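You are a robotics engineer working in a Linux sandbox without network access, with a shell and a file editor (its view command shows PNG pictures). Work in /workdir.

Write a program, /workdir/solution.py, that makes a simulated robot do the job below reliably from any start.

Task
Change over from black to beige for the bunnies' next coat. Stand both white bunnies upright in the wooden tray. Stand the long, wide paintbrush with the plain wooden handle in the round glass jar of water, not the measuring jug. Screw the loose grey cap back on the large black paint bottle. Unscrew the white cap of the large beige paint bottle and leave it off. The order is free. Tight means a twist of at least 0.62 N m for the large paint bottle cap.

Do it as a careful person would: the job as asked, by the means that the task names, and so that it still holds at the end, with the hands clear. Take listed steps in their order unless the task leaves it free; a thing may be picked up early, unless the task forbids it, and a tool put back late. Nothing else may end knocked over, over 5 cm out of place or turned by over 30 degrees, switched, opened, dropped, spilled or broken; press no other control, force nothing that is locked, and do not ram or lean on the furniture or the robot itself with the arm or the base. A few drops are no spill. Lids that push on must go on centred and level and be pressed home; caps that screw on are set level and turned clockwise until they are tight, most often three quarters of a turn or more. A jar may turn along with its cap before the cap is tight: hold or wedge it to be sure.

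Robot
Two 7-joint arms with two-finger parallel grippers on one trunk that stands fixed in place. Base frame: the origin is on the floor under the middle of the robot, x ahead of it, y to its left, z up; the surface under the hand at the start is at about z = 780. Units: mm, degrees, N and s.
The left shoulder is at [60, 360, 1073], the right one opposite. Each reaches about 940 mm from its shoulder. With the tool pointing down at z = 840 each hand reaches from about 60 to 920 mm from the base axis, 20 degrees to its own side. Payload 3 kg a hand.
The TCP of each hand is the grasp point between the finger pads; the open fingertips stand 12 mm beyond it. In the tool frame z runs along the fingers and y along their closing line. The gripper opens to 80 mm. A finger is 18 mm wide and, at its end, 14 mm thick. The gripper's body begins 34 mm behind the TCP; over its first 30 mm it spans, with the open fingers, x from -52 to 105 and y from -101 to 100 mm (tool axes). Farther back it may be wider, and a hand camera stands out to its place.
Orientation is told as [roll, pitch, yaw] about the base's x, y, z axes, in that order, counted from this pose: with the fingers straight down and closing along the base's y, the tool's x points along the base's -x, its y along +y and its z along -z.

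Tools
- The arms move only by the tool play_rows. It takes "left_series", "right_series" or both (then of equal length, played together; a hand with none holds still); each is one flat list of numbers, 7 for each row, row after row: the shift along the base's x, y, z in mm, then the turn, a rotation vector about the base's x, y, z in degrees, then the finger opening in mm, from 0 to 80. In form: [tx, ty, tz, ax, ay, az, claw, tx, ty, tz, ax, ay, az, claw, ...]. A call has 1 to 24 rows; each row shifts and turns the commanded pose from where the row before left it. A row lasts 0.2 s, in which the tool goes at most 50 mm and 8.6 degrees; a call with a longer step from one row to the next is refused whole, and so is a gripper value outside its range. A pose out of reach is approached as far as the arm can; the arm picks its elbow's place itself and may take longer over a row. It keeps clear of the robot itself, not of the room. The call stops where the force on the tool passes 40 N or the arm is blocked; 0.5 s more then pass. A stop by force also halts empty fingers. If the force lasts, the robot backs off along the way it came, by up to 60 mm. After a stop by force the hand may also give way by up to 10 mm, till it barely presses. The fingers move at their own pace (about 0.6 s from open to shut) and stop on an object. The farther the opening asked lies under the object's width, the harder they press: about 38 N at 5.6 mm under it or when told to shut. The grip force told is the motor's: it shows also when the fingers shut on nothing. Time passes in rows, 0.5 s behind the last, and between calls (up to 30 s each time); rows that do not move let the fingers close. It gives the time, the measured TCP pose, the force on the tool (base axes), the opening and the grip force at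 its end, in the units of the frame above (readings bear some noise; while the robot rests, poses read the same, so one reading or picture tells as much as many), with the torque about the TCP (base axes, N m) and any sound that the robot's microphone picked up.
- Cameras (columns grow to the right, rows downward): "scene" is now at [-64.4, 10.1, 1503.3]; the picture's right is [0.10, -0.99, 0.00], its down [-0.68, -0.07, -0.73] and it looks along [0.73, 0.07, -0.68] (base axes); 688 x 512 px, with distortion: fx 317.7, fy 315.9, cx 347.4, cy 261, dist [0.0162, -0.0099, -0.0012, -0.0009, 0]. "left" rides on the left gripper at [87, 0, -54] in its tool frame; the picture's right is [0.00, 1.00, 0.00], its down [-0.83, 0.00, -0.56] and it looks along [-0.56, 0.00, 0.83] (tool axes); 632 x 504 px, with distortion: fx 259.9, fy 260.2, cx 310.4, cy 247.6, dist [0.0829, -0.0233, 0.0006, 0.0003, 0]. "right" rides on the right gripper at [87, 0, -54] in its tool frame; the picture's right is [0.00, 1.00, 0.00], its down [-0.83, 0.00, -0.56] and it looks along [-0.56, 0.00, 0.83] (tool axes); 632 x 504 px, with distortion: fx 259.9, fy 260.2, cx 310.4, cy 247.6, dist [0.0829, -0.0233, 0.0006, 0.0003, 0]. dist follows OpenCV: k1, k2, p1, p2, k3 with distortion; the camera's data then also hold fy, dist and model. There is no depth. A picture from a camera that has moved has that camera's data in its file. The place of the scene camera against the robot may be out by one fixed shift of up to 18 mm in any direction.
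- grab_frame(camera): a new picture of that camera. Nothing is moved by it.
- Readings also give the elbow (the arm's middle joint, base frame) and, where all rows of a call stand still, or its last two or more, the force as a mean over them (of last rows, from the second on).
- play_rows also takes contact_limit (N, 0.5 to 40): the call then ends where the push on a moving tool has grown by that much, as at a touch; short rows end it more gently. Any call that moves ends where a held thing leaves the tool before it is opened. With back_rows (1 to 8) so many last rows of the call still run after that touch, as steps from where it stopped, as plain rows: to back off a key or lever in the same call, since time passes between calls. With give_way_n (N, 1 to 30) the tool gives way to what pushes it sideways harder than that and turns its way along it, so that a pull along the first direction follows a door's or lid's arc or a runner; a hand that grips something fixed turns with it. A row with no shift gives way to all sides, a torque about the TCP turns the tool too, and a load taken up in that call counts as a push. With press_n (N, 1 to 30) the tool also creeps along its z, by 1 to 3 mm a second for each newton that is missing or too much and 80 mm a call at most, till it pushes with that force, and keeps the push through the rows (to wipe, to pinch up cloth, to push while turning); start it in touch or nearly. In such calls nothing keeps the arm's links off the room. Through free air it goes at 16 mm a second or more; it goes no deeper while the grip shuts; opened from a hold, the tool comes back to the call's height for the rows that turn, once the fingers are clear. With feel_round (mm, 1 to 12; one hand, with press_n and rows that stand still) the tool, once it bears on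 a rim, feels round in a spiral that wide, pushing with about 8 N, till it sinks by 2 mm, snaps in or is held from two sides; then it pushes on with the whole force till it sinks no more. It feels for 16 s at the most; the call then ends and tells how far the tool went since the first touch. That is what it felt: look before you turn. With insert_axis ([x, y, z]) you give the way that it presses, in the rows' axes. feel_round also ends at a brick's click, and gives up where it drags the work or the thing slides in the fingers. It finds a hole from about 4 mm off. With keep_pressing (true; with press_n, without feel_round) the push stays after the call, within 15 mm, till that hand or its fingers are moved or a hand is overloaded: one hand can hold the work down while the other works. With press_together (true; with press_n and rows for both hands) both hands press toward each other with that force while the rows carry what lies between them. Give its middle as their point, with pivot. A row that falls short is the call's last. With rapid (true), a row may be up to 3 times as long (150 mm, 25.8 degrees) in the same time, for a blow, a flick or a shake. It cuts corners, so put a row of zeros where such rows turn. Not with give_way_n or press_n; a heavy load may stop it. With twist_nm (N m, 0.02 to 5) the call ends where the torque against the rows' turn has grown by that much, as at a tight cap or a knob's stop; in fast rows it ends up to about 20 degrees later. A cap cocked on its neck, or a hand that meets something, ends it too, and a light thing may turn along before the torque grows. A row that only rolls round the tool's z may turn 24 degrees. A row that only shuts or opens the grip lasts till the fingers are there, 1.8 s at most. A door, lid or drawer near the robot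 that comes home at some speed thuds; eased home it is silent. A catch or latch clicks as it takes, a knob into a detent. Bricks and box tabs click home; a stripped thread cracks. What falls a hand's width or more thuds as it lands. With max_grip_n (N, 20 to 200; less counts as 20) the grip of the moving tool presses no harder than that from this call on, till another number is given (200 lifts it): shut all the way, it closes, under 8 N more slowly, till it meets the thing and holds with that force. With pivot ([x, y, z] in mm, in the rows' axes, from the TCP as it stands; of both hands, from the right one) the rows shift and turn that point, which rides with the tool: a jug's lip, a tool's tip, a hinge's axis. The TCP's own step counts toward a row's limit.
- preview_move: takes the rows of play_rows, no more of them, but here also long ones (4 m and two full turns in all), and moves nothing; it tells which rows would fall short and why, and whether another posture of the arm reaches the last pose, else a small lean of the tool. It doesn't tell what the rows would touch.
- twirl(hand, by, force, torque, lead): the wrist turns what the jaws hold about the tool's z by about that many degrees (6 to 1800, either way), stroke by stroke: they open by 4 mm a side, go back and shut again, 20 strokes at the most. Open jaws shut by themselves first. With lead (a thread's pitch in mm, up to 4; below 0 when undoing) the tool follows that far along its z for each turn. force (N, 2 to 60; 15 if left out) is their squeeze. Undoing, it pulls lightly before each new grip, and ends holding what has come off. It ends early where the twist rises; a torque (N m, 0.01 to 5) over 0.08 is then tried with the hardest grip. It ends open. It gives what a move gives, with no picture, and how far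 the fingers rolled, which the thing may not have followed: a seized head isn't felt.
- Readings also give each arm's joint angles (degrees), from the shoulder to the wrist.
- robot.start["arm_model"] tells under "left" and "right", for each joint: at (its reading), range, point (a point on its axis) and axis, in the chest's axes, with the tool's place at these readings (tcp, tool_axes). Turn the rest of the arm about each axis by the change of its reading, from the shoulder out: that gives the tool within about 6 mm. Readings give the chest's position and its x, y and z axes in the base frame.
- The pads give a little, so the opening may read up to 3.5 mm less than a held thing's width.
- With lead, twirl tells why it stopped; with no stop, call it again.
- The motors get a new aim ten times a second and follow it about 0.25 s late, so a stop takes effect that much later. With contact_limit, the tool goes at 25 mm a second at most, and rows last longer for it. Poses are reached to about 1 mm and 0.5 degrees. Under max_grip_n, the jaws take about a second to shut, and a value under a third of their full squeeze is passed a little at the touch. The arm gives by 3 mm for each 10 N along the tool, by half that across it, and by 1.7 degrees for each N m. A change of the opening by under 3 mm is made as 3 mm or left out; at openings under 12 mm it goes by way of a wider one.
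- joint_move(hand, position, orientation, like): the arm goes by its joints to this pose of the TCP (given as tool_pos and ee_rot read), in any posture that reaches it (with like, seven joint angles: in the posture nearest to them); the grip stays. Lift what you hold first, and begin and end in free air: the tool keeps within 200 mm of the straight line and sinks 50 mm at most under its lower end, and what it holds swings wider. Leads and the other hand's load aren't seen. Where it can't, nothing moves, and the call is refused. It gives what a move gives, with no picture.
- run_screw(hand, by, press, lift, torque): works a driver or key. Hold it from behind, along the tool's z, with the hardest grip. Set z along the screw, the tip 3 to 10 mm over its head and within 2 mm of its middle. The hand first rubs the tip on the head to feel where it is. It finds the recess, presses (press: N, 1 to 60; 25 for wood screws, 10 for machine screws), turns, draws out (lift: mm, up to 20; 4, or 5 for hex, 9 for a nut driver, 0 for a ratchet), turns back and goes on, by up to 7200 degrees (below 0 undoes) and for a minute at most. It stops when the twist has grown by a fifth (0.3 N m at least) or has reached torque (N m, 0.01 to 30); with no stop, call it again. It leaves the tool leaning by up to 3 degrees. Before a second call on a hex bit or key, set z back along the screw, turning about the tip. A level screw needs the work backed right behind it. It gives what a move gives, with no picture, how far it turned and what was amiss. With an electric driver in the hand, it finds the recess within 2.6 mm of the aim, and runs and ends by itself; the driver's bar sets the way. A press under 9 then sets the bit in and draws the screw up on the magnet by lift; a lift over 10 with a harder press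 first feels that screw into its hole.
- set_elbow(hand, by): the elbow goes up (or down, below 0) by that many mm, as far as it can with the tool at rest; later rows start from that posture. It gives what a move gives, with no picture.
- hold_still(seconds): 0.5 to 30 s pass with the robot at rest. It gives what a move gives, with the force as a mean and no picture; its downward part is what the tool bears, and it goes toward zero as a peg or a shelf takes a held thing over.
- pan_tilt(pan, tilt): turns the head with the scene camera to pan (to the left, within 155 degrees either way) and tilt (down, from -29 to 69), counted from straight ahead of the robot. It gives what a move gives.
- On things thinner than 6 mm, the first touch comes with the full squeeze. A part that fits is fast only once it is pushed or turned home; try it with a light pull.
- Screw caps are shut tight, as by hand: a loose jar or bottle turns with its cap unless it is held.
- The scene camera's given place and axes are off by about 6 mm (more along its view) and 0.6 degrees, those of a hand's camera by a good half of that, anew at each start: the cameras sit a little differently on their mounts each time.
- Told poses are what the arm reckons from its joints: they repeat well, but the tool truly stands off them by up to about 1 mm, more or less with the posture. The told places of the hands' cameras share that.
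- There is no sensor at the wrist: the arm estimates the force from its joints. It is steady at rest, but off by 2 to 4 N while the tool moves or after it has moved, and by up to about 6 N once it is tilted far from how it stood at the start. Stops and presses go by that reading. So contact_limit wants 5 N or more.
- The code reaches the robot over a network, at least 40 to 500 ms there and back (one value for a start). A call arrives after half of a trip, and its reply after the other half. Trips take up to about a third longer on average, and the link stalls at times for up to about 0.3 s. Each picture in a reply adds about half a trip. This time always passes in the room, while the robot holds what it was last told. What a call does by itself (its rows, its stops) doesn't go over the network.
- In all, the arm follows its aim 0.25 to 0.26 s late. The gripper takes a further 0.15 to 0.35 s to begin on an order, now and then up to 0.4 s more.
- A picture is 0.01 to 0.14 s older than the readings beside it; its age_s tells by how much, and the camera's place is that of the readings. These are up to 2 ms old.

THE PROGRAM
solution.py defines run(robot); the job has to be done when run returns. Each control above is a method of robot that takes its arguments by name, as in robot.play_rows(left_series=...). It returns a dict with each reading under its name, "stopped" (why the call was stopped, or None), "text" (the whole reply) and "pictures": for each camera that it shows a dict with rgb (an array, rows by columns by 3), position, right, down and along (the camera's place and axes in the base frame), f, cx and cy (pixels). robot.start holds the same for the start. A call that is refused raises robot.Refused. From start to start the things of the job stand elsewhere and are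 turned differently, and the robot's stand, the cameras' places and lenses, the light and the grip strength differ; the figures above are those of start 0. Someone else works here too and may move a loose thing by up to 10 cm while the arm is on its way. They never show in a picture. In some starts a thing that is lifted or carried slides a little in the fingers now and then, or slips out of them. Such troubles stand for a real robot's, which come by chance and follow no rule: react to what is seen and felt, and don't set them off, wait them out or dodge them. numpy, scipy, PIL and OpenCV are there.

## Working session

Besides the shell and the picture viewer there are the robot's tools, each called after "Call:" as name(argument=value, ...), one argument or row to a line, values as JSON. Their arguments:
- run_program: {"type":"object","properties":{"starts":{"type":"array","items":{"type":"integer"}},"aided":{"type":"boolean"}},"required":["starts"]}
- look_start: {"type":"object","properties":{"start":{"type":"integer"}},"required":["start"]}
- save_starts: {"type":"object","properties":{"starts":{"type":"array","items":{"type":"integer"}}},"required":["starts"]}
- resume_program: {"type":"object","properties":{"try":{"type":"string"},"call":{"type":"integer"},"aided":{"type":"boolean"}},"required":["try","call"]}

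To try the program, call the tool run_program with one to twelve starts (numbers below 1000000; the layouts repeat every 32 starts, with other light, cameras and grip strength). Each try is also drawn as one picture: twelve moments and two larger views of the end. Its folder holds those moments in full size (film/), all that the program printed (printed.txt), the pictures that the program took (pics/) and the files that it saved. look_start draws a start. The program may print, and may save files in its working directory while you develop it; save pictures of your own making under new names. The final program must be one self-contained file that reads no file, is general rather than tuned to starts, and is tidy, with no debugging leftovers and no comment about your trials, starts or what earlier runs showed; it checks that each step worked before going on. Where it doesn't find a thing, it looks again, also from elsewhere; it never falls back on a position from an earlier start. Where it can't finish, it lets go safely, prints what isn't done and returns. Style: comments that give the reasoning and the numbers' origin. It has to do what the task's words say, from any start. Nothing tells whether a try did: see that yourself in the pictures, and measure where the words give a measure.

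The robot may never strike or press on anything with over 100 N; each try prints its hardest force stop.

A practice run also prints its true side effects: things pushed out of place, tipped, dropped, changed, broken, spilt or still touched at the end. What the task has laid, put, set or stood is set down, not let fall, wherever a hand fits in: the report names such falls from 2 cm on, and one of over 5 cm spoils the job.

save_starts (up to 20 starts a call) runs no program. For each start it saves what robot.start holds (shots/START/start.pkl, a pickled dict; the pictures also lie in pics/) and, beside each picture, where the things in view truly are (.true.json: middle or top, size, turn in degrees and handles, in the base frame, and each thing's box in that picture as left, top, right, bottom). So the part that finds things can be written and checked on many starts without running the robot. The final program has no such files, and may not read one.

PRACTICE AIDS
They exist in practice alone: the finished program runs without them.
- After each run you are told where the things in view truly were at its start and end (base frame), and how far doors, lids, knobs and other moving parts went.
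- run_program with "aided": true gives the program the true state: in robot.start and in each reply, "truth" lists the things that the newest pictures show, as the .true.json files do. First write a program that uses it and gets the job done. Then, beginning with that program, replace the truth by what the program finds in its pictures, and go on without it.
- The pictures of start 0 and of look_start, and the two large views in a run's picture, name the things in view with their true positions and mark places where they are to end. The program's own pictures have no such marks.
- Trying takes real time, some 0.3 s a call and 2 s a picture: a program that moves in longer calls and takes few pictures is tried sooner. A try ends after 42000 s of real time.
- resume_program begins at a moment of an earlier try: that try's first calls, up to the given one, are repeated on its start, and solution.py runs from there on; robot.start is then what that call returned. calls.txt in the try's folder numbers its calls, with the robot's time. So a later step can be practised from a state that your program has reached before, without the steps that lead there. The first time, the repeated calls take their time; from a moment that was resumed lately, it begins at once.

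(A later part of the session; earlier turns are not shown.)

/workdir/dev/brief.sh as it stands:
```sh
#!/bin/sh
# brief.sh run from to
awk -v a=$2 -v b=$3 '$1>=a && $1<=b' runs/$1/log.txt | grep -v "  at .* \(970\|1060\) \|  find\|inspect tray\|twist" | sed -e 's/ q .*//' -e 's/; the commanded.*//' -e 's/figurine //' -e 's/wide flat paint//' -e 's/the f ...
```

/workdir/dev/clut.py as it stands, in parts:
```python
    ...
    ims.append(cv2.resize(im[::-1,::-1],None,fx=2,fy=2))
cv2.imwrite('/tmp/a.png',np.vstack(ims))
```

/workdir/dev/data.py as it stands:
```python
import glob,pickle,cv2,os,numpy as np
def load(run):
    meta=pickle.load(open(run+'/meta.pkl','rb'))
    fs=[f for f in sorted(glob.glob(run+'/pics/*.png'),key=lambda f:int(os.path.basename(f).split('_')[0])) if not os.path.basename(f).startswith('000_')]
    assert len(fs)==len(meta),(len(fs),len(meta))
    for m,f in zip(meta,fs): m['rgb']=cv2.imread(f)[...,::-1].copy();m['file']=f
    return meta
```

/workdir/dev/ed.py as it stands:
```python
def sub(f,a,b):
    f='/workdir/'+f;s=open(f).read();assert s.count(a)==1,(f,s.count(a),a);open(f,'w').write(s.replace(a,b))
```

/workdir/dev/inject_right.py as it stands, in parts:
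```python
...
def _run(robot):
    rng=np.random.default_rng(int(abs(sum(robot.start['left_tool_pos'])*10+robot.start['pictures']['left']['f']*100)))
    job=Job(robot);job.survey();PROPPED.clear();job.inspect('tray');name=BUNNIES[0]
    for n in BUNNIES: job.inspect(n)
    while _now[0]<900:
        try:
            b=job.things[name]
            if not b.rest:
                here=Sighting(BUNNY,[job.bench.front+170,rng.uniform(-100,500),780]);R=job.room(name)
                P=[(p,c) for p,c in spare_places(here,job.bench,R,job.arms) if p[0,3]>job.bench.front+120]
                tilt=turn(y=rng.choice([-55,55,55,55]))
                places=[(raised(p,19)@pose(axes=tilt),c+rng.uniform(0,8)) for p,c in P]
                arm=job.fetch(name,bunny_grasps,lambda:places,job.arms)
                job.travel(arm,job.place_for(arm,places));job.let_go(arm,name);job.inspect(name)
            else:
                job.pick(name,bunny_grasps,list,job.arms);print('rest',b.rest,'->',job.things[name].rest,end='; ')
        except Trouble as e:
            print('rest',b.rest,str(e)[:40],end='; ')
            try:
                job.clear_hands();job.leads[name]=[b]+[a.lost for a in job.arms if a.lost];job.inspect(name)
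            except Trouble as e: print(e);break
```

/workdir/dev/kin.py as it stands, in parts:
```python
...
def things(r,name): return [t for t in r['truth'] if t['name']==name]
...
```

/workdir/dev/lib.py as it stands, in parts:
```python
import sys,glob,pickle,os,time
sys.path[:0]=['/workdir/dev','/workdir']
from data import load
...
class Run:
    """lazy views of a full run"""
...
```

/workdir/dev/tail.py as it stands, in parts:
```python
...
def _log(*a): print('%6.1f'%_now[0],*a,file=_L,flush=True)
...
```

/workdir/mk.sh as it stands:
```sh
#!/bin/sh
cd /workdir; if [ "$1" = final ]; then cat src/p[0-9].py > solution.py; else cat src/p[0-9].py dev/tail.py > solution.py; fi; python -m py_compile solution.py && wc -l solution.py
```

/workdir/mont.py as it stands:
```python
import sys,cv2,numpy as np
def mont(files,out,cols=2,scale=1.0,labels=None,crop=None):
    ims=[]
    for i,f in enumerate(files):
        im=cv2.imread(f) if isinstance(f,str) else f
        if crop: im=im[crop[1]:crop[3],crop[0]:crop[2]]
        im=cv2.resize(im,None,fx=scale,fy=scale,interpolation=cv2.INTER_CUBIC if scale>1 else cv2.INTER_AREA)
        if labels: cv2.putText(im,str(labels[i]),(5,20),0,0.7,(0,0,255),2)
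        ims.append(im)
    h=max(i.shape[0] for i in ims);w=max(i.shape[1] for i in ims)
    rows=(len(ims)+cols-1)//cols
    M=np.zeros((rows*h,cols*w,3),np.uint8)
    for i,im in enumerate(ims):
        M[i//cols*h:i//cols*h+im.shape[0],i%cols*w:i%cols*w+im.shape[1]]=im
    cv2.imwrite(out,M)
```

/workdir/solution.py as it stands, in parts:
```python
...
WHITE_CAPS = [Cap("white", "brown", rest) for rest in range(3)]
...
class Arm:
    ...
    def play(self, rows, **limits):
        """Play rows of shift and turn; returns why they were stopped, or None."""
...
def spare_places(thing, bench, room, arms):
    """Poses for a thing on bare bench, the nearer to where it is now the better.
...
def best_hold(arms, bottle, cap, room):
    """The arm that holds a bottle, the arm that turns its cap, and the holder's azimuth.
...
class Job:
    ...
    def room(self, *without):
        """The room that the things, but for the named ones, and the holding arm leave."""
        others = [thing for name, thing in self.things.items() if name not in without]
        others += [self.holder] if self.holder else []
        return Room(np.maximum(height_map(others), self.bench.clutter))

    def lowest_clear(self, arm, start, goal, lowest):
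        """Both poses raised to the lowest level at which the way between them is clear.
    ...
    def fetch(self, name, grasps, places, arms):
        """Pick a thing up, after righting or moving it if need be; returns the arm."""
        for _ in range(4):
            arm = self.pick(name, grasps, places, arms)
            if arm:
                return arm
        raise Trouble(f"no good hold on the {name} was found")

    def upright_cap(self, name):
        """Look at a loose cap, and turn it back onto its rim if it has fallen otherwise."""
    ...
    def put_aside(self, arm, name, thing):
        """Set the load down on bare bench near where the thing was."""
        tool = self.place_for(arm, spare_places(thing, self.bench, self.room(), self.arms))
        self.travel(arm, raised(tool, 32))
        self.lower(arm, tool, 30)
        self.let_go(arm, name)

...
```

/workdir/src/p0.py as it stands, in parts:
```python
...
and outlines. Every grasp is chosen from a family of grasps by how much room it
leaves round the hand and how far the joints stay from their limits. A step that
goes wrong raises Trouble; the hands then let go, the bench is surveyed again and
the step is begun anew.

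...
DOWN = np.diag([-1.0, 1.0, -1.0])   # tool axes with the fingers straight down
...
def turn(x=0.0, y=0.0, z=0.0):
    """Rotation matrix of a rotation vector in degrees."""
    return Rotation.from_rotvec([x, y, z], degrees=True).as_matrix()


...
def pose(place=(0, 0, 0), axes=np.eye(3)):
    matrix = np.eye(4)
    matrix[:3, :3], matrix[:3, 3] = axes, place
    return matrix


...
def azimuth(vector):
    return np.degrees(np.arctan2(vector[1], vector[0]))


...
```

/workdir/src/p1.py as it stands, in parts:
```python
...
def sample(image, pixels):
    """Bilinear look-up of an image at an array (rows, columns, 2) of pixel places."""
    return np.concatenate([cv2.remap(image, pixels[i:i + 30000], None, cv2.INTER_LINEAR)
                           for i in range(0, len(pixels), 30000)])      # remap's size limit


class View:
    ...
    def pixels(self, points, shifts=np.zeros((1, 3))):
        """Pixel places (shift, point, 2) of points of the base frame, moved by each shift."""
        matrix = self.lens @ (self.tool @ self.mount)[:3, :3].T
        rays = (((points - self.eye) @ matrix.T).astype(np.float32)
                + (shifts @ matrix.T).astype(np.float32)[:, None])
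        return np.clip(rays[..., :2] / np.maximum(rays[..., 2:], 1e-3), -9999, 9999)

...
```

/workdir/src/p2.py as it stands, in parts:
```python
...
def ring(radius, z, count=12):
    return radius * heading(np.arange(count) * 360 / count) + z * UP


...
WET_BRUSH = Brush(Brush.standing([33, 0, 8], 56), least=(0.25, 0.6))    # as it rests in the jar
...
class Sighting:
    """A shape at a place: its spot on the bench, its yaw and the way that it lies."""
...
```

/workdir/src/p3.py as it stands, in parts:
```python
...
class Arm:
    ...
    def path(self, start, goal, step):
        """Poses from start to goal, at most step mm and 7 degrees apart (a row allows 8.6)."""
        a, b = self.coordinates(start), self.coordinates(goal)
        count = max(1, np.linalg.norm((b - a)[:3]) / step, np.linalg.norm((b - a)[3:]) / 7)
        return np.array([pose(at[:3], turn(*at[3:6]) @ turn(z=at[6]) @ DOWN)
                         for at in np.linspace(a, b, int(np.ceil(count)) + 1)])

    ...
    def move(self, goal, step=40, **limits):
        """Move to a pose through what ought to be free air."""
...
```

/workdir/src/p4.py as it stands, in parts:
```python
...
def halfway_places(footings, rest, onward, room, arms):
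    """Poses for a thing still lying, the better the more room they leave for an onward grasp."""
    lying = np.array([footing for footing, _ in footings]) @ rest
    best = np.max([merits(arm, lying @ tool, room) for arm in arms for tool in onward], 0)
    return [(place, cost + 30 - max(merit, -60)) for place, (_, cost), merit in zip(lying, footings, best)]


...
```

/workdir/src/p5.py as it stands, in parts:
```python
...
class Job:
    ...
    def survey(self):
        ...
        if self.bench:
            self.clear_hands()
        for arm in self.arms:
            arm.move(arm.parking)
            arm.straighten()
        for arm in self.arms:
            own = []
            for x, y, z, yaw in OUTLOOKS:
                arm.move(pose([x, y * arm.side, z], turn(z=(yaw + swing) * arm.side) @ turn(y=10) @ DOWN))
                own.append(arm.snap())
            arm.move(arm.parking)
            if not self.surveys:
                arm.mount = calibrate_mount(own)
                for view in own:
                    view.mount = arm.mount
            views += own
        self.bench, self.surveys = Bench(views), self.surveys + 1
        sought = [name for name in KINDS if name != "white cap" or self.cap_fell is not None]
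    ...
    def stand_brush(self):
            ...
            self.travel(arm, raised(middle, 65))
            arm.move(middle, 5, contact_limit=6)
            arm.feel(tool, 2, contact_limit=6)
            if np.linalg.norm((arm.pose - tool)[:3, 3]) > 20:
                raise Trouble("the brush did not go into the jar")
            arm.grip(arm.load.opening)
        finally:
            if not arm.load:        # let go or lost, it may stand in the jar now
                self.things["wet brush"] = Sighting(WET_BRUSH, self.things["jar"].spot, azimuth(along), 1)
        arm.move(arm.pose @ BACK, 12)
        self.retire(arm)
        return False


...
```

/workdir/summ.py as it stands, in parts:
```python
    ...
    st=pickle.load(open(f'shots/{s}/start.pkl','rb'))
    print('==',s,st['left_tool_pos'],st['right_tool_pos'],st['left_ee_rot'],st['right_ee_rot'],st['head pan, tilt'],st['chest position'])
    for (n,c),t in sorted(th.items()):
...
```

```bash
cd /workdir && cat > /tmp/e.py <<'EOF'
import sys;sys.path.insert(0,'/workdir/dev')
from ed import sub
sub('src/p4.py','''    return [(place, cost + 30 - max(merit, -60)) for place, (_, cost), merit in zip(lying, footings, best)]''',
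'''    return [(place, cost + 30 - max(merit, -60))
            for place, (_, cost), merit in zip(lying, footings, best)]''')
sub('src/p5.py','''                arm.move(pose([x, y * arm.side, z], turn(z=(yaw + swing) * arm.side) @ turn(y=10) @ DOWN))
''','''                axes = turn(z=(yaw + swing) * arm.side) @ turn(y=10) @ DOWN
                arm.move(pose([x, y * arm.side, z], axes))
''')
sub('src/p5.py','''                self.things["wet brush"] = Sighting(WET_BRUSH, self.things["jar"].spot, azimuth(along), 1)
''','''                jar = self.things["jar"]
                self.things["wet brush"] = Sighting(WET_BRUSH, jar.spot, azimuth(along), rest=1)
''')
sub('src/p0.py','''leaves round the hand and how far the joints stay from their limits. A step that
goes wrong raises Trouble; the hands then let go, the bench is surveyed again and
the step is begun anew.''','''leaves round the hand and how far the joints stay from their limits. Each step is
checked by a fresh look before the next begins. One that goes wrong raises Trouble;
the hands then let go, the bench is surveyed again and the step is begun anew.''')
EOF
python3 /tmp/e.py && ./mk.sh; cat runs/0[2-4]*/printed.txt | grep ^While | sed 's/left\|right/X/g; s/row [0-9]*/row/' | cut -c1-150 | sort | uniq -c | sort -rn | head -40
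```

```text
1882 solution.py
     34 While standing the brush in the jar: the brush was not found.
     20 While standing the bunnies in the tray: the load slipped out of the X hand.
     18 While standing the bunnies in the tray: the second bunny was not found.
     14 While standing the bunnies in the tray: the load slid half out of the X hand.
      8 While standing the brush in the jar: the load slipped out of the X hand.
      7 While screwing the grey cap onto the black bottle: the load slipped out of the X hand.
      6 While standing the bunnies in the tray: there is no room to grasp the second bunny.
      6 While screwing the grey cap onto the black bottle: the grey cap was not found.
      5 While standing the bunnies in the tray: there was no room to grasp the second bunny.
      4 While standing the bunnies in the tray: the X hand did not get to its goal: it fell short.
      4 While screwing the grey cap onto the black bottle: there is no room to grasp the grey cap.
      4 While screwing the grey cap onto the black bottle: the load slid half out of the X hand.
      3 While standing the brush in the jar: the brush is not in the fingers as it should be.
      2 While standing the bunnies in the tray: there is no room to grasp the first bunny.
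      2 While standing the bunnies in the tray: the second bunny is not in the fingers as it should be.
      2 While standing the bunnies in the tray: the load did not touch down where it should.
      2 While standing the bunnies in the tray: the X hand did not get to its goal: stopped in row (X hand): the arm was blocked (forearm on something outside
      1 While taking the white cap off the beige bottle: the load slipped out of the X hand.
      1 While taking the white cap off the beige bottle: the load slid half out of the X hand.
      1 While standing the bunnies in the tray: there was no room to grasp the first bunny.
      1 While standing the bunnies in the tray: the tray was not found.
      1 While standing the bunnies in the tray: the first bunny is not in the fingers as it should be.
      1 While standing the bunnies in the tray: the X hand did not get to its goal: stopped in row (X hand): the force on the tool changed by as much as was a
      1 While standing the brush in the jar: the jar was not found.
      1 While standing the brush in the jar: the X hand did not get to its goal: stopped in row (X hand): the force on the tool changed by as much as was aske
      1 While screwing the grey cap onto the black bottle: the load did not touch down where it should.
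      1 While screwing the grey cap onto the black bottle: the X hand did not get to its goal: it fell short.
```

```bash
cd /workdir && cat > dev/inject_drop.py <<'EOF'

# stress harness: drop the white cap on its way, and force the grey cap's move across
Job.stand_bunnies=Job.stand_brush=lambda s:True
_tr=Job.travel_alone;_dropped=[]
def _travel(s,arm,goal):
    if arm.load and arm.load.shape in WHITE_CAPS and not _dropped:
        _dropped.append(1);a,b=s.lowest_clear(arm,arm.pose,goal,830);arm.move(a,25);p=arm.path(a,b,10)
        k=int(s.arms[0].robot.start['left_tool_pos'][0]*10)%4
        arm.move(p[min(len(p)-1,(2,3,5,9)[k])],25);_log('DROP',k)
        arm.claw=72;arm.play([[0]*6]*4);arm.claw=0;arm.play([[0]*6]*8)
    return _tr(s,arm,goal)
Job.travel_alone=_travel
_ch=Job.cap_at_hand
def _cah(s):
    if int(s.arms[0].robot.start['right_tool_pos'][0]*10)%2: return _ch(s)
    _log('ACROSS')
    bottle, cap = s.things["black bottle"], s.upright_cap("grey cap")
    _, turner, _ = best_hold(s.arms, bottle, cap, s.room("black bottle"))
    across = Sighting(cap.shape, bottle.spot + [-150, -150 * turner.side, 0])   # to the holder's side
    places = spare_places(across, s.bench, s.room("grey cap"), s.arms)
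    s.put_aside(s.fetch("grey cap", cap_grasps, lambda: places, s.arms), "grey cap", across)
    Job.cap_at_hand=_ch
    return _ch(s)
Job.cap_at_hand=_cah
EOF
./mk.sh && cat dev/inject_drop.py >> solution.py && python3 -c "import solution"
```

```text
1882 solution.py
```

Call:
run_program(
  starts=[316,317,318,319,320,321],
  aided=true,
)

```text
start 316: the program ran to its end; ended at 1595 s after 748 calls; force stops 0; side effects: beige paint/cap tipped; picture: runs/044_start316/film.png
truly, at the start (base frame, mm): bunny figurine middle [709.0, 56.0, 810.0], turned 81.0 degrees; wooden tray top [325.0, 307.0, 785.0], turned -86.0 degrees; bunny figurine middle [584.0, 205.0, 810.0], turned 2.0 degrees; wide flat paintbrush middle [535.0, -256.0, 785.0], turned 82.0 degrees; rinse jar middle [260.0, -130.0, 828.0], turned -148.0 degrees; large paint bottle middle [577.0, -48.0, 851.0], turned -113.0 degrees; large paint bottle middle [353.0, 99.0, 851.0], turned -37.0 degrees; large paint bottle cap middle [353.0, 99.0, 919.0], turned -37.0 degrees; paint cup middle [645.0, -195.0, 798.0], turned -90.0 degrees; paint cup middle [663.0, -118.0, 798.0], turned -90.0 degrees; paint cup middle [625.0, -270.0, 798.0], turned -90.0 degrees; small paint bottle cap middle [810.0, -315.0, 865.0], turned -76.0 degrees; lower palette sheet middle [627.0, 140.0, 780.0], its own corners [[505.0, 276.0, 783.0], [518.0, 11.0, 781.0], [742.0, 9.0, 780.0], [735.0, 289.0, 786.0]], 100% lying open; upper palette sheet middle [631.0, 133.0, 781.0], its own corners [[504.0, 270.0, 783.0], [535.0, -14.0, 787.0], [749.0, -4.0, 785.0], [734.0, 288.0, 787.0]], 100% lying open; large paint bottle cap middle [420.0, -150.0, 792.0], turned -90.0 degrees; small paint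 bottle cap middle [818.0, -383.0, 865.0], turned -91.0 degrees
truly, at the end (base frame, mm): bunny figurine middle [709.0, 56.0, 810.0], turned 81.0 degrees; wooden tray top [325.0, 307.0, 785.0], turned -86.0 degrees; bunny figurine middle [584.0, 205.0, 810.0], turned 2.0 degrees; wide flat paintbrush middle [535.0, -256.0, 785.0], turned 82.0 degrees; rinse jar middle [260.0, -130.0, 828.0], turned -148.0 degrees; large paint bottle middle [578.0, -48.0, 851.0], turned -113.0 degrees; large paint bottle middle [353.0, 100.0, 851.0], turned -31.0 degrees; banding wheel plate middle [600.0, 495.0, 820.0], turned to 0.0 degrees (shut 0.0, open 360.0); banding wheel middle [600.0, 495.0, 797.0], turned -90.0 degrees; wooden tray middle [325.0, 307.0, 791.0], turned -86.0 degrees; cleaning rag middle [583.0, -587.0, 781.0], its own corners [[491.0, -508.0, 781.0], [503.0, -675.0, 781.0], [670.0, -664.0, 783.0], [658.0, -498.0, 781.0]], 100% lying open; large paint bottle cap middle [375.0, 256.0, 811.0], turned -107.0 degrees; fine paintbrush middle [753.0, -529.0, 862.0], turned 153.0 degrees; craft dryer middle [630.0, 694.0, 809.0], turned -135.0 degrees; small flat paintbrush middle [772.0, -549.0, 866.0], turned -98.0 degrees; paint cup middle [625.0, -270.0, 798.0], turned -90.0 degrees
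truly, parts that move: banding wheel plate turns from 0 (shut) to 360 (open) degrees: 0 at the start, 0 to 0 on the way, 0 at the end; craft dryer switch slides from 0 (shut) to 12 (open) mm: 0 at the start, 0 to 0 on the way, 0 at the end; glue gun trigger turns from 0 (shut) to 22 (open) degrees: -0 at the start, -0 to -0 on the way, -0 at the end; glue gun switch slides from 0 (shut) to 10 (open) mm: 0 at the start, 0 to 0 on the way, 0 at the end
While taking the white cap off the beige bottle: the load slipped out of the left hand.
While taking the white cap off the beige bottle: the white cap was not found.
While taking the white cap off the beige bottle: the white cap was not found.
While taking the white cap off the beige bottle: the white cap was not found.
While taking the white cap off the beige bottle: the white cap was not found.
While taking the white cap off the beige bottle: the white cap was not found.
While taking the white cap off the beige bottle: the white cap was not found.
While taking the white cap off the beige bottle: the white cap was not found.
While taking the white cap off the beige bottle: the white cap was not found.
Not done: taking the white cap off the beige bottle.
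time 1595 cpu 384 pictures 222

start 317: the program ran to its end; ended at 1971 s after 787 calls; force stops 0; side effects: beige paint/cap tipped; picture: runs/044_start317/film.png
truly, at the start (base frame, mm): bunny figurine middle [728.0, 118.0, 810.0], turned -11.0 degrees; wooden tray top [341.0, 165.0, 785.0], turned -107.0 degrees; bunny figurine middle [558.0, 208.0, 810.0], turned 172.0 degrees; wide flat paintbrush middle [535.0, -306.0, 785.0], turned 82.0 degrees; rinse jar middle [279.0, -541.0, 828.0], turned 70.0 degrees; large paint bottle middle [577.0, -98.0, 851.0], turned -112.0 degrees; large paint bottle middle [309.0, -95.0, 851.0], turned 95.0 degrees; fine paintbrush middle [753.0, -579.0, 862.0], turned 153.0 degrees; paint cup middle [625.0, -320.0, 798.0], turned -90.0 degrees; medium flat paintbrush middle [789.0, -566.0, 875.0], turned 23.0 degrees; small paint bottle cap middle [810.0, -365.0, 865.0], turned -76.0 degrees; small paint bottle cap middle [818.0, -433.0, 865.0], turned -91.0 degrees; small paint bottle cap middle [810.0, -501.0, 865.0], turned -106.0 degrees; small flat paintbrush middle [772.0, -599.0, 866.0], turned -98.0 degrees; wooden stir stick middle [725.0, -400.0, 781.0], turned -86.0 degrees; paint cup middle [645.0, -245.0, 798.0], turned -90.0 degrees
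truly, at the end (base frame, mm): bunny figurine middle [728.0, 118.0, 810.0], turned -11.0 degrees; wooden tray top [341.0, 165.0, 785.0], turned -107.0 degrees; bunny figurine middle [558.0, 208.0, 810.0], turned 172.0 degrees; wide flat paintbrush middle [535.0, -306.0, 785.0], turned 82.0 degrees; rinse jar middle [279.0, -541.0, 828.0], turned 70.0 degrees; large paint bottle middle [578.0, -97.0, 851.0], turned -112.0 degrees; large paint bottle middle [308.0, -92.0, 851.0], turned 105.0 degrees; banding wheel plate middle [600.0, 445.0, 820.0], turned to 0.0 degrees (shut 0.0, open 360.0); banding wheel middle [600.0, 445.0, 797.0], turned -90.0 degrees; cleaning rag middle [583.0, -637.0, 781.0], its own corners [[491.0, -558.0, 781.0], [503.0, -725.0, 781.0], [670.0, -714.0, 783.0], [658.0, -547.0, 781.0]], 100% lying open; craft dryer middle [630.0, 644.0, 809.0], turned -135.0 degrees; paint cup middle [625.0, -320.0, 798.0], turned -90.0 degrees; craft dryer switch middle [670.0, 661.0, 829.0], slid to 0.0 (shut 0.0, open 12.0); fine paintbrush middle [753.0, -579.0, 862.0], turned 153.0 degrees; small flat paintbrush middle [772.0, -599.0, 866.0], turned -98.0 degrees; medium flat paintbrush middle [789.0, -566.0, 875.0], turned 23.0 degrees
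truly, parts that move: banding wheel plate turns from 0 (shut) to 360 (open) degrees: 0 at the start, 0 to 0 on the way, 0 at the end; craft dryer switch slides from 0 (shut) to 12 (open) mm: 0 at the start, 0 to 0 on the way, 0 at the end
While taking the white cap off the beige bottle: the load slipped out of the left hand.
While taking the white cap off the beige bottle: the white cap was not found.
While taking the white cap off the beige bottle: the white cap was not found.
While taking the white cap off the beige bottle: the white cap was not found.
While taking the white cap off the beige bottle: the white cap was not found.
While taking the white cap off the beige bottle: the white cap was not found.
While taking the white cap off the beige bottle: the white cap was not found.
While taking the white cap off the beige bottle: the white cap was not found.
While taking the white cap off the beige bottle: the white cap was not found.
Not done: taking the white cap off the beige bottle.
time 1971 cpu 370 pictures 222

start 318: the program ran to its end; ended at 1940 s after 760 calls; force stops 0; side effects: beige paint/cap tipped; picture: runs/044_start318/film.png
truly, at the start (base frame, mm): bunny figurine middle [721.0, 179.0, 810.0], turned -61.0 degrees; wooden tray top [440.0, 445.0, 785.0], turned 125.0 degrees; bunny figurine middle [801.0, 220.0, 810.0], turned -17.0 degrees; wide flat paintbrush middle [635.0, -206.0, 785.0], turned 82.0 degrees; rinse jar middle [501.0, -198.0, 828.0], turned 85.0 degrees; large paint bottle middle [677.0, 2.0, 851.0], turned -113.0 degrees; large paint bottle middle [571.0, 127.0, 851.0], turned -21.0 degrees; large paint bottle cap middle [571.0, 127.0, 919.0], turned -21.0 degrees; wooden tray middle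 [440.0, 445.0, 791.0], turned 125.0 degrees; lower palette sheet middle [727.0, 190.0, 780.0], its own corners [[605.0, 326.0, 783.0], [618.0, 61.0, 781.0], [842.0, 59.0, 780.0], [835.0, 339.0, 786.0]], 100% lying open; large paint bottle cap middle [520.0, -100.0, 792.0], turned -90.0 degrees; upper palette sheet middle [731.0, 183.0, 781.0], its own corners [[604.0, 320.0, 783.0], [635.0, 36.0, 786.0], [849.0, 46.0, 785.0], [834.0, 338.0, 787.0]], 100% lying open; banding wheel plate middle [700.0, 545.0, 820.0], turned to 0.0 degrees (shut 0.0, open 360.0); banding wheel middle [700.0, 545.0, 797.0], turned -90.0 degrees; paint cup middle [725.0, -220.0, 798.0], turned -90.0 degrees; paint cup middle [745.0, -145.0, 798.0], turned -90.0 degrees
truly, at the end (base frame, mm): bunny figurine middle [721.0, 179.0, 810.0], turned -61.0 degrees; wooden tray top [440.0, 445.0, 785.0], turned 125.0 degrees; bunny figurine middle [801.0, 220.0, 810.0], turned -17.0 degrees; wide flat paintbrush middle [635.0, -206.0, 785.0], turned 82.0 degrees; rinse jar middle [501.0, -198.0, 828.0], turned 85.0 degrees; large paint bottle middle [678.0, 5.0, 851.0], turned -129.0 degrees; large paint bottle middle [571.0, 127.0, 851.0], turned -20.0 degrees; wooden tray middle [440.0, 445.0, 791.0], turned 125.0 degrees; banding wheel plate middle [700.0, 545.0, 820.0], turned to 0.0 degrees (shut 0.0, open 360.0); cleaning rag middle [683.0, -537.0, 781.0], its own corners [[591.0, -458.0, 781.0], [603.0, -625.0, 781.0], [770.0, -614.0, 783.0], [758.0, -448.0, 781.0]], 100% lying open; banding wheel middle [700.0, 545.0, 797.0], turned -90.0 degrees
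truly, parts that move: banding wheel plate turns from 0 (shut) to 360 (open) degrees: 0 at the start, 0 to 0 on the way, 0 at the end
While taking the white cap off the beige bottle: the load slipped out of the right hand.
While taking the white cap off the beige bottle: the white cap was not found.
While taking the white cap off the beige bottle: the white cap was not found.
While taking the white cap off the beige bottle: the white cap was not found.
While taking the white cap off the beige bottle: the white cap was not found.
While taking the white cap off the beige bottle: the white cap was not found.
While taking the white cap off the beige bottle: the white cap was not found.
While taking the white cap off the beige bottle: the white cap was not found.
While taking the white cap off the beige bottle: the white cap was not found.
Not done: taking the white cap off the beige bottle.
time 1940 cpu 364 pictures 222

start 319: the program ran to its end; ended at 1685 s after 747 calls; force stops 0; side effects: beige paint/cap tipped; beige paint/cap on the floor; picture: runs/044_start319/film.png
truly, at the start (base frame, mm): bunny figurine middle [793.0, 299.0, 810.0], turned -3.0 degrees; wooden tray top [434.0, 333.0, 785.0], turned 126.0 degrees; bunny figurine middle [822.0, 149.0, 810.0], turned 69.0 degrees; wide flat paintbrush middle [635.0, -206.0, 785.0], turned 82.0 degrees; rinse jar middle [526.0, -299.0, 828.0], turned 134.0 degrees; large paint bottle middle [677.0, 2.0, 851.0], turned -113.0 degrees; large paint bottle middle [454.0, 28.0, 851.0], turned 115.0 degrees; large paint bottle cap middle [454.0, 28.0, 919.0], turned 115.0 degrees; large paint bottle cap middle [520.0, -100.0, 792.0], turned -90.0 degrees; wooden tray middle [434.0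, 333.0, 791.0], turned 126.0 degrees; paint cup middle [725.0, -220.0, 798.0], turned -90.0 degrees; paint cup middle [745.0, -145.0, 798.0], turned -90.0 degrees; paint cup middle [763.0, -68.0, 798.0], turned -90.0 degrees; lower palette sheet middle [727.0, 190.0, 780.0], its own corners [[605.0, 326.0, 783.0], [618.0, 61.0, 781.0], [842.0, 59.0, 780.0], [835.0, 339.0, 786.0]], 100% lying open; upper palette sheet middle [731.0, 183.0, 781.0], its own corners [[604.0, 320.0, 783.0], [635.0, 36.0, 787.0], [849.0, 46.0, 785.0], [834.0, 338.0, 786.0]], 100% lying open
truly, at the end (base frame, mm): bunny figurine middle [793.0, 299.0, 810.0], turned -3.0 degrees; wooden tray top [434.0, 333.0, 785.0], turned 126.0 degrees; bunny figurine middle [822.0, 149.0, 810.0], turned 69.0 degrees; wide flat paintbrush middle [635.0, -206.0, 785.0], turned 82.0 degrees; rinse jar middle [526.0, -299.0, 828.0], turned 134.0 degrees; large paint bottle middle [677.0, 2.0, 851.0], turned -117.0 degrees; large paint bottle middle [454.0, 27.0, 851.0], turned 116.0 degrees; wooden tray middle [434.0, 333.0, 791.0], turned 126.0 degrees; banding wheel plate middle [700.0, 545.0, 820.0], turned to 0.0 degrees (shut 0.0, open 360.0); cleaning rag middle [683.0, -537.0, 781.0], its own corners [[591.0, -458.0, 781.0], [603.0, -625.0, 781.0], [770.0, -614.0, 783.0], [758.0, -448.0, 781.0]], 100% lying open; banding wheel middle [700.0, 545.0, 797.0], turned -90.0 degrees
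truly, parts that move: banding wheel plate turns from 0 (shut) to 360 (open) degrees: 0 at the start, 0 to 0 on the way, 0 at the end
While taking the white cap off the beige bottle: the load slipped out of the left hand.
While taking the white cap off the beige bottle: the white cap was not found.
While taking the white cap off the beige bottle: the white cap was not found.
While taking the white cap off the beige bottle: the white cap was not found.
While taking the white cap off the beige bottle: the white cap was not found.
While taking the white cap off the beige bottle: the white cap was not found.
While taking the white cap off the beige bottle: the white cap was not found.
While taking the white cap off the beige bottle: the white cap was not found.
While taking the white cap off the beige bottle: the white cap was not found.
Not done: taking the white cap off the beige bottle.
time 1685 cpu 363 pictures 226

start 320: the program ran to its end; ended at 643 s after 292 calls; force stops 0; side effects: none; picture: runs/044_start320/film.png
truly, at the start (base frame, mm): bunny figurine middle [591.0, 127.0, 810.0], turned 90.0 degrees; wooden tray top [360.0, 300.0, 785.0], turned -90.0 degrees; bunny figurine middle [650.0, 68.0, 810.0], turned 91.0 degrees; wide flat paintbrush middle [535.0, -306.0, 785.0], turned 82.0 degrees; rinse jar middle [400.0, -360.0, 828.0], turned -90.0 degrees; large paint bottle middle [577.0, -98.0, 851.0], turned -112.0 degrees; large paint bottle middle [380.0, -10.0, 851.0], turned -90.0 degrees; large paint bottle cap middle [380.0, -10.0, 919.0], turned -90.0 degrees; lower palette sheet middle [627.0, 90.0, 780.0], its own corners [[505.0, 226.0, 783.0], [518.0, -39.0, 781.0], [742.0, -41.0, 780.0], [735.0,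 240.0, 786.0]], 100% lying open; upper palette sheet middle [631.0, 83.0, 781.0], its own corners [[504.0, 220.0, 783.0], [535.0, -63.0, 786.0], [749.0, -54.0, 785.0], [734.0, 238.0, 787.0]], 100% lying open; paint cup middle [625.0, -320.0, 798.0], turned -90.0 degrees; paint cup middle [645.0, -245.0, 798.0], turned -90.0 degrees; small paint bottle cap middle [810.0, -365.0, 865.0], turned -76.0 degrees; large paint bottle cap middle [420.0, -200.0, 792.0], turned -90.0 degrees; paint cup middle [663.0, -168.0, 798.0], turned -90.0 degrees; small paint bottle cap middle [818.0, -433.0, 865.0], turned -91.0 degrees
truly, at the end (base frame, mm): bunny figurine middle [591.0, 128.0, 810.0], turned 90.0 degrees; wooden tray top [360.0, 300.0, 785.0], turned -90.0 degrees; bunny figurine middle [650.0, 68.0, 810.0], turned 91.0 degrees; wide flat paintbrush middle [535.0, -306.0, 785.0], turned 82.0 degrees; rinse jar middle [400.0, -360.0, 828.0], turned -90.0 degrees; large paint bottle middle [579.0, -95.0, 851.0], turned -129.0 degrees; large paint bottle middle [381.0, -10.0, 851.0], turned -83.0 degrees; banding wheel plate middle [600.0, 445.0, 820.0], turned to 0.0 degrees (shut 0.0, open 360.0); wooden tray middle [360.0, 300.0, 791.0], turned -90.0 degrees; banding wheel middle [600.0, 445.0, 797.0], turned -90.0 degrees; cleaning rag middle [583.0, -637.0, 781.0], its own corners [[491.0, -558.0, 781.0], [503.0, -725.0, 781.0], [670.0, -714.0, 783.0], [658.0, -547.0, 781.0]], 100% lying open; craft dryer middle [630.0, 644.0, 809.0], turned -135.0 degrees; paint cup middle [625.0, -320.0, 798.0], turned -90.0 degrees; fine paintbrush middle [753.0, -579.0, 862.0], turned 153.0 degrees; small flat paintbrush middle [772.0, -599.0, 866.0], turned -98.0 degrees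; medium flat paintbrush middle [789.0, -566.0, 875.0], turned 23.0 degrees
truly, parts that move: banding wheel plate turns from 0 (shut) to 360 (open) degrees: 0 at the start, 0 to 0 on the way, 0 at the end; craft dryer switch slides from 0 (shut) to 12 (open) mm: 0 at the start, 0 to 0 on the way, 0 at the end
While taking the white cap off the beige bottle: the load slid half out of the left hand.
While taking the white cap off the beige bottle: the load slipped out of the left hand.
All done.
time 643 cpu 78 pictures 48

start 321: the program ran to its end; ended at 815 s after 293 calls; force stops 0; side effects: none; picture: runs/044_start321/film.png
truly, at the start (base frame, mm): bunny figurine middle [656.0, 128.0, 810.0], turned -143.0 degrees; wooden tray top [386.0, 260.0, 785.0], turned -121.0 degrees; bunny figurine middle [654.0, 47.0, 810.0], turned 16.0 degrees; wide flat paintbrush middle [585.0, -356.0, 785.0], turned 82.0 degrees; rinse jar middle [333.0, -252.0, 828.0], turned 144.0 degrees; large paint bottle middle [627.0, -148.0, 851.0], turned -112.0 degrees; large paint bottle middle [338.0, 22.0, 851.0], turned -73.0 degrees; large paint bottle cap middle [470.0, -250.0, 792.0], turned -90.0 degrees; large paint bottle cap middle [338.0, 22.0, 919.0], turned -73.0 degrees; paint cup middle [675.0, -370.0, 798.0], turned -90.0 degrees; paint cup middle [695.0, -295.0, 798.0], turned -90.0 degrees; lower palette sheet middle [677.0, 40.0, 780.0], its own corners [[555.0, 176.0, 783.0], [568.0, -89.0, 781.0], [792.0, -91.0, 780.0], [785.0, 190.0, 786.0]], 100% lying open; paint cup middle [713.0, -218.0, 798.0], turned -90.0 degrees; upper palette sheet middle [681.0, 33.0, 781.0], its own corners [[554.0, 170.0, 783.0], [585.0, -113.0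, 786.0], [799.0, -104.0, 785.0], [784.0, 188.0, 787.0]], 100% lying open; banding wheel plate middle [650.0, 395.0, 820.0], turned to 0.0 degrees (shut 0.0, open 360.0)
truly, at the end (base frame, mm): bunny figurine middle [656.0, 128.0, 810.0], turned -143.0 degrees; wooden tray top [386.0, 260.0, 785.0], turned -121.0 degrees; bunny figurine middle [654.0, 47.0, 810.0], turned 16.0 degrees; wide flat paintbrush middle [585.0, -356.0, 785.0], turned 82.0 degrees; rinse jar middle [333.0, -252.0, 828.0], turned 144.0 degrees; large paint bottle middle [628.0, -147.0, 851.0], turned -121.0 degrees; large paint bottle middle [338.0, 22.0, 851.0], turned -73.0 degrees; banding wheel plate middle [650.0, 395.0, 820.0], turned to 0.0 degrees (shut 0.0, open 360.0); wooden tray middle [386.0, 260.0, 791.0], turned -121.0 degrees; banding wheel middle [650.0, 395.0, 797.0], turned -90.0 degrees; craft dryer middle [680.0, 594.0, 809.0], turned -135.0 degrees; paint cup middle [675.0, -370.0, 798.0], turned -90.0 degrees; cleaning rag middle [633.0, -687.0, 781.0], its own corners [[541.0, -608.0, 781.0], [553.0, -775.0, 781.0], [720.0, -764.0, 783.0], [708.0, -597.0, 781.0]], 100% lying open; large paint bottle cap middle [628.0, -147.0, 919.0], turned 140.0 degrees; paint cup middle [695.0, -295.0, 798.0], turned -90.0 degrees
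truly, parts that move: banding wheel plate turns from 0 (shut) to 360 (open) degrees: 0 at the start, 0 to 0 on the way, 0 at the end; craft dryer switch slides from 0 (shut) to 12 (open) mm: 0 at the start, 0 to 0 on the way, 0 at the end
While taking the white cap off the beige bottle: the load slipped out of the left hand.
solution.py:1848: RuntimeWarning: invalid value encountered in arccos
  x=min(ts,key=lambda x:np.linalg.norm(c-x['centre']));d=np.r_[(x['centre']-c)@self.pose[:3,:3],x['tilt']-np.degrees(np.arccos(min(1,P[2,2])))]
All done.
time 815 cpu 88 pictures 52
```

```bash
cd /workdir && for s in 316 317 318 319 320 321; do echo "== $s"; awk '/DROP/{f=1} f' runs/044_start$s/log.txt | grep "DROP\|TRUE large paint bottle cap\|stop \|find white cap" | head -7 | sed 's/|.*//; s/large paint bottle //; s/WHITE_CAP//g; s/  */ /g' | cut -c1-150; done; grep -c ACROSS runs/044*/log.txt
```

```text
== 316
 416.9 DROP 2
 418.6 TRUE cap 375 256 811 yaw -107.0 tilt 90
 470.6 find white cap v27+8 (315 100 780 y180 r1 c0.29 e0.72) err -24.8 0.1 (539 484 780 y8 r1 c0.37 e0.48) err 151.9 226.4
 525.1 find white cap v38+3 (372 151 780 y276 r1 c0.31 e0.47) err 14.5 12.8 (337 63 780 y271 r1 c0.44 e0.20) err -15.2 -25.2
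 525.1 find white cap v38+3
 537.2 find white cap v41+3 (377 146 780 y291 r1 c0.34 e0.35) err 16.4 7.3 (320 69 780 y246 r1 c0.44 e0.20) err -27.6 -20.2
 537.2 find white cap v41+3
== 317
 478.9 DROP 0
 481.0 TRUE cap 375 -64 792 yaw -39.0 tilt 180
 542.9 find white cap v27+8 (412 112 780 y344 r1 c0.28 e0.85) err 25.6 178.8 (392 46 780 y345 r1 c0.28 e0.78) err 5.3 113.4
 609.7 find white cap v38+3 (426 178 780 y339 r1 c0.29 e0.43) err 40.2 245.8 (391 72 780 y343 r1 c0.27 e0.44) err 4.4 139.3
 609.7 find white cap v38+3
 633.9 find white cap v41+3 (375 -63 780 y0 r2 c0.25 e1.01) err 0.1 1.2 (233 -51 780 y0 r1 c0.23 e0.63) err -85.9 39.8
 633.9 find white cap v41+3
== 318
 515.8 DROP 0
 517.9 TRUE cap 554 80 807 yaw -163.0 tilt 130
 585.4 find white cap v27+8 (332 92 780 y3 r1 c0.32 e0.99) err -234.6 11.8 (549 160 780 y140 r1 c0.35 e0.54) err -12.2 24.9
 643.4 find white cap v38+3 (333 34 780 y350 r1 c0.29 e0.31) err -233.5 -43.5 (314 134 780 y-3 r1 c0.21 e0.33) err -253.1 55.0
 643.4 find white cap v38+3
 656.8 find white cap v41+3 (554 77 780 y0 r2 c0.17 e0.58) err -0.6 -2.8 (549 59 780 y269 r1 c0.34 e0.38) err -5.7 -9.1
 656.8 find white cap v41+3
== 319
 494.9 DROP 2
 549.4 find white cap v31+8 (335 82 780 y3 r1 c0.33 e0.88) err -102.4 13.8 (454 96 780 y148 r1 c0.33 e0.66) err 38.8 21.8
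 604.1 find white cap v42+3 (470 68 780 y40 r1 c0.34 e0.24) err 6.9 31.2 (346 126 780 y0 r0 c0.35 e0.14) err -78.9 58.2
 604.1 find white cap v42+3
 615.5 find white cap v45+3 (332 115 780 y3 r1 c0.26 e0.37) err -105.4 46.6 (395 39 780 y220 r1 c0.36 e0.20) err -21.0 -21.1
 615.5 find white cap v45+3
 627.1 find white cap v48+3 (410 27 780 y218 r1 c0.37 e0.19) err -5.4 -33.4 (339 143 780 y-1 r1 c0.33 e0.22) err -98.4 75.4
== 320
== 321
 505.4 DROP 2
 574.0 find white cap v27+8 (395 71 780 y0 r2 c0.19 e1.07) err 18.1 19.9 (300 32 780 y185 r1 c0.35 e0.74) err -25.2 11.2
 632.8 find white cap v38+3 (395 72 780 y0 r2 c0.26 e1.21) err 17.6 20.9 (378 29 780 y158 r1 c0.44 e0.31) err 11.9 -26.3
 632.8 find white cap v38+3
 658.6 find white cap v41+1 (395 72 780 y0 r2 c0.31 e1.09) err 17.6 21.2 (394 73 780 y0 r0 c0.14 e1.06) err 16.8 21.7
 665.7 TRUE cap 395 72 792 yaw -139.0 tilt 180
 668.1 TRUE cap 395 72 817 yaw -139.0 tilt 180
runs/044_start316/log.txt:0
runs/044_start317/log.txt:0
runs/044_start318/log.txt:0
runs/044_start319/log.txt:1
runs/044_start320/log.txt:1
runs/044_start321/log.txt:0
```

```bash
cd /workdir/dev && cat > t2.py <<'EOF'
from lib import *
cases={'044_start316':(375,256,811),'044_start317':(375,-64,792),'044_start318':(554,80,807),'044_start321':(395,72,792)}
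rows=[]
for run,c in cases.items():
    R=Run(run);c=np.array(c,float);out=[]
    idx=[i for i,m in enumerate(R.meta) if 27<=i<(41 if '321' in run else 120)]
    idx.sort(key=lambda i:np.linalg.norm(R.meta[i]['tool'][:3,3]-c))
    for i in idx[:40]:
        v=R[i];u=v.pixels(c[None])[0,0]
        if not(50<u[0]<580 and 50<u[1]<450) or not sample(v.clear,u[None,None])[0,0] and len(out)>1: continue
        x,y=u.astype(int);im=cv2.resize(v.rgb[y-50:y+50,x-50:x+50,::-1],None,fx=2,fy=2);cv2.putText(im,str(i),(2,12),0,.4,(0,0,255));out.append(im)
        top=c+[0,0,12 if c[2]<800 else 24]
        print(run,i,sample(v.tints,v.pixels(top+ring(6,0,6))).mean(1)[0],sample(v.tints,v.pixels(top+ring(23,0))).mean(1)[0])
        if len(out)==5: break
    rows.append(np.hstack(out+[0*out[0]]*(5-len(out))))
cv2.imwrite('/tmp/a.png',np.vstack(rows))
EOF
python3 t2.py; sh brief.sh 044_start320 480 600 2>/dev/null | head -0; cd ..; awk '/TROUBLE/{f=1} f' runs/044_start320/log.txt | grep -v "find\|  at" | head -14 | cut -c1-140
```

```text
044_start316 61 [-0.12 -0.   -0.01] [-0.67  0.13 -0.26]
044_start316 110 [-0.11 -0.   -0.01] [-0.62  0.13 -0.24]
044_start316 84 [-0.13 -0.   -0.02] [-0.67  0.13 -0.27]
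044_start316 41 [-0.12 -0.01 -0.01] [-0.64  0.13 -0.26]
044_start316 42 [-0.11 -0.   -0.01] [-0.42  0.06 -0.13]
044_start317 114 [-1.07  0.23 -0.37] [-0.41  0.06 -0.15]
044_start317 65 [-1.08  0.23 -0.37] [-0.42  0.07 -0.16]
044_start317 66 [-1.1   0.25 -0.43] [-0.12  0.   -0.01]
044_start317 89 [-1.08  0.25 -0.42] [-0.11  0.   -0.01]
044_start317 44 [-1.23  0.26 -0.44] [-0.19  0.   -0.01]
044_start318 93 [-0.82  0.13 -0.26] [-0.81  0.12 -0.32]
044_start318 94 [-1.28  0.22 -0.65] [-0.48  0.04 -0.1 ]
044_start318 86 [-1.04  0.18 -0.46] [-0.77  0.11 -0.29]
044_start318 63 [-1.02  0.18 -0.45] [-0.76  0.1  -0.29]
044_start318 43 [-0.99  0.17 -0.45] [-0.77  0.1  -0.29]
044_start321 38 [-1.18  0.26 -0.45] [-0.11 -0.   -0.01]
044_start321 39 [-1.17  0.24 -0.39] [-0.1  -0.   -0.01]
044_start321 40 [-1.15  0.24 -0.39] [-0.21  0.03 -0.04]
044_start321 35 [-0.97  0.22 -0.32] [-0.03 -0.   -0.01]
044_start321 36 [-1.1   0.23 -0.37] [-0.04 -0.   -0.01]
 496.0 TROUBLE the load slid half out of the left hand
 497.6       TRUE large paint bottle cap 349 55 808 yaw -111.0 tilt 45
 497.6    stop left 393.9 15.2 998.1 -0.3 -0.1 0.0 -62.0 | heard: thud stopped in row 5 (left hand): the held thing left the tool; the comma
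 497.6 TROUBLE the load slipped out of the left hand
 499.2       TRUE large paint bottle cap 308 53 792 yaw -87.0 tilt 0
 595.0 inspect beige bottle BEIGE_OPEN(380 -10 780 y0 r0 c0.89 e1.71) err -0.5 -0.5
 614.2 inspect white cap WHITE_CAP(308 53 780 y0 r0 c0.45 e0.82) err 0.1 -0.0
 634.8 inspect black bottle BLACK_CAPPED(579 -95 780 y0 r0 c0.89 e1.32) err 0.2 0.2
```

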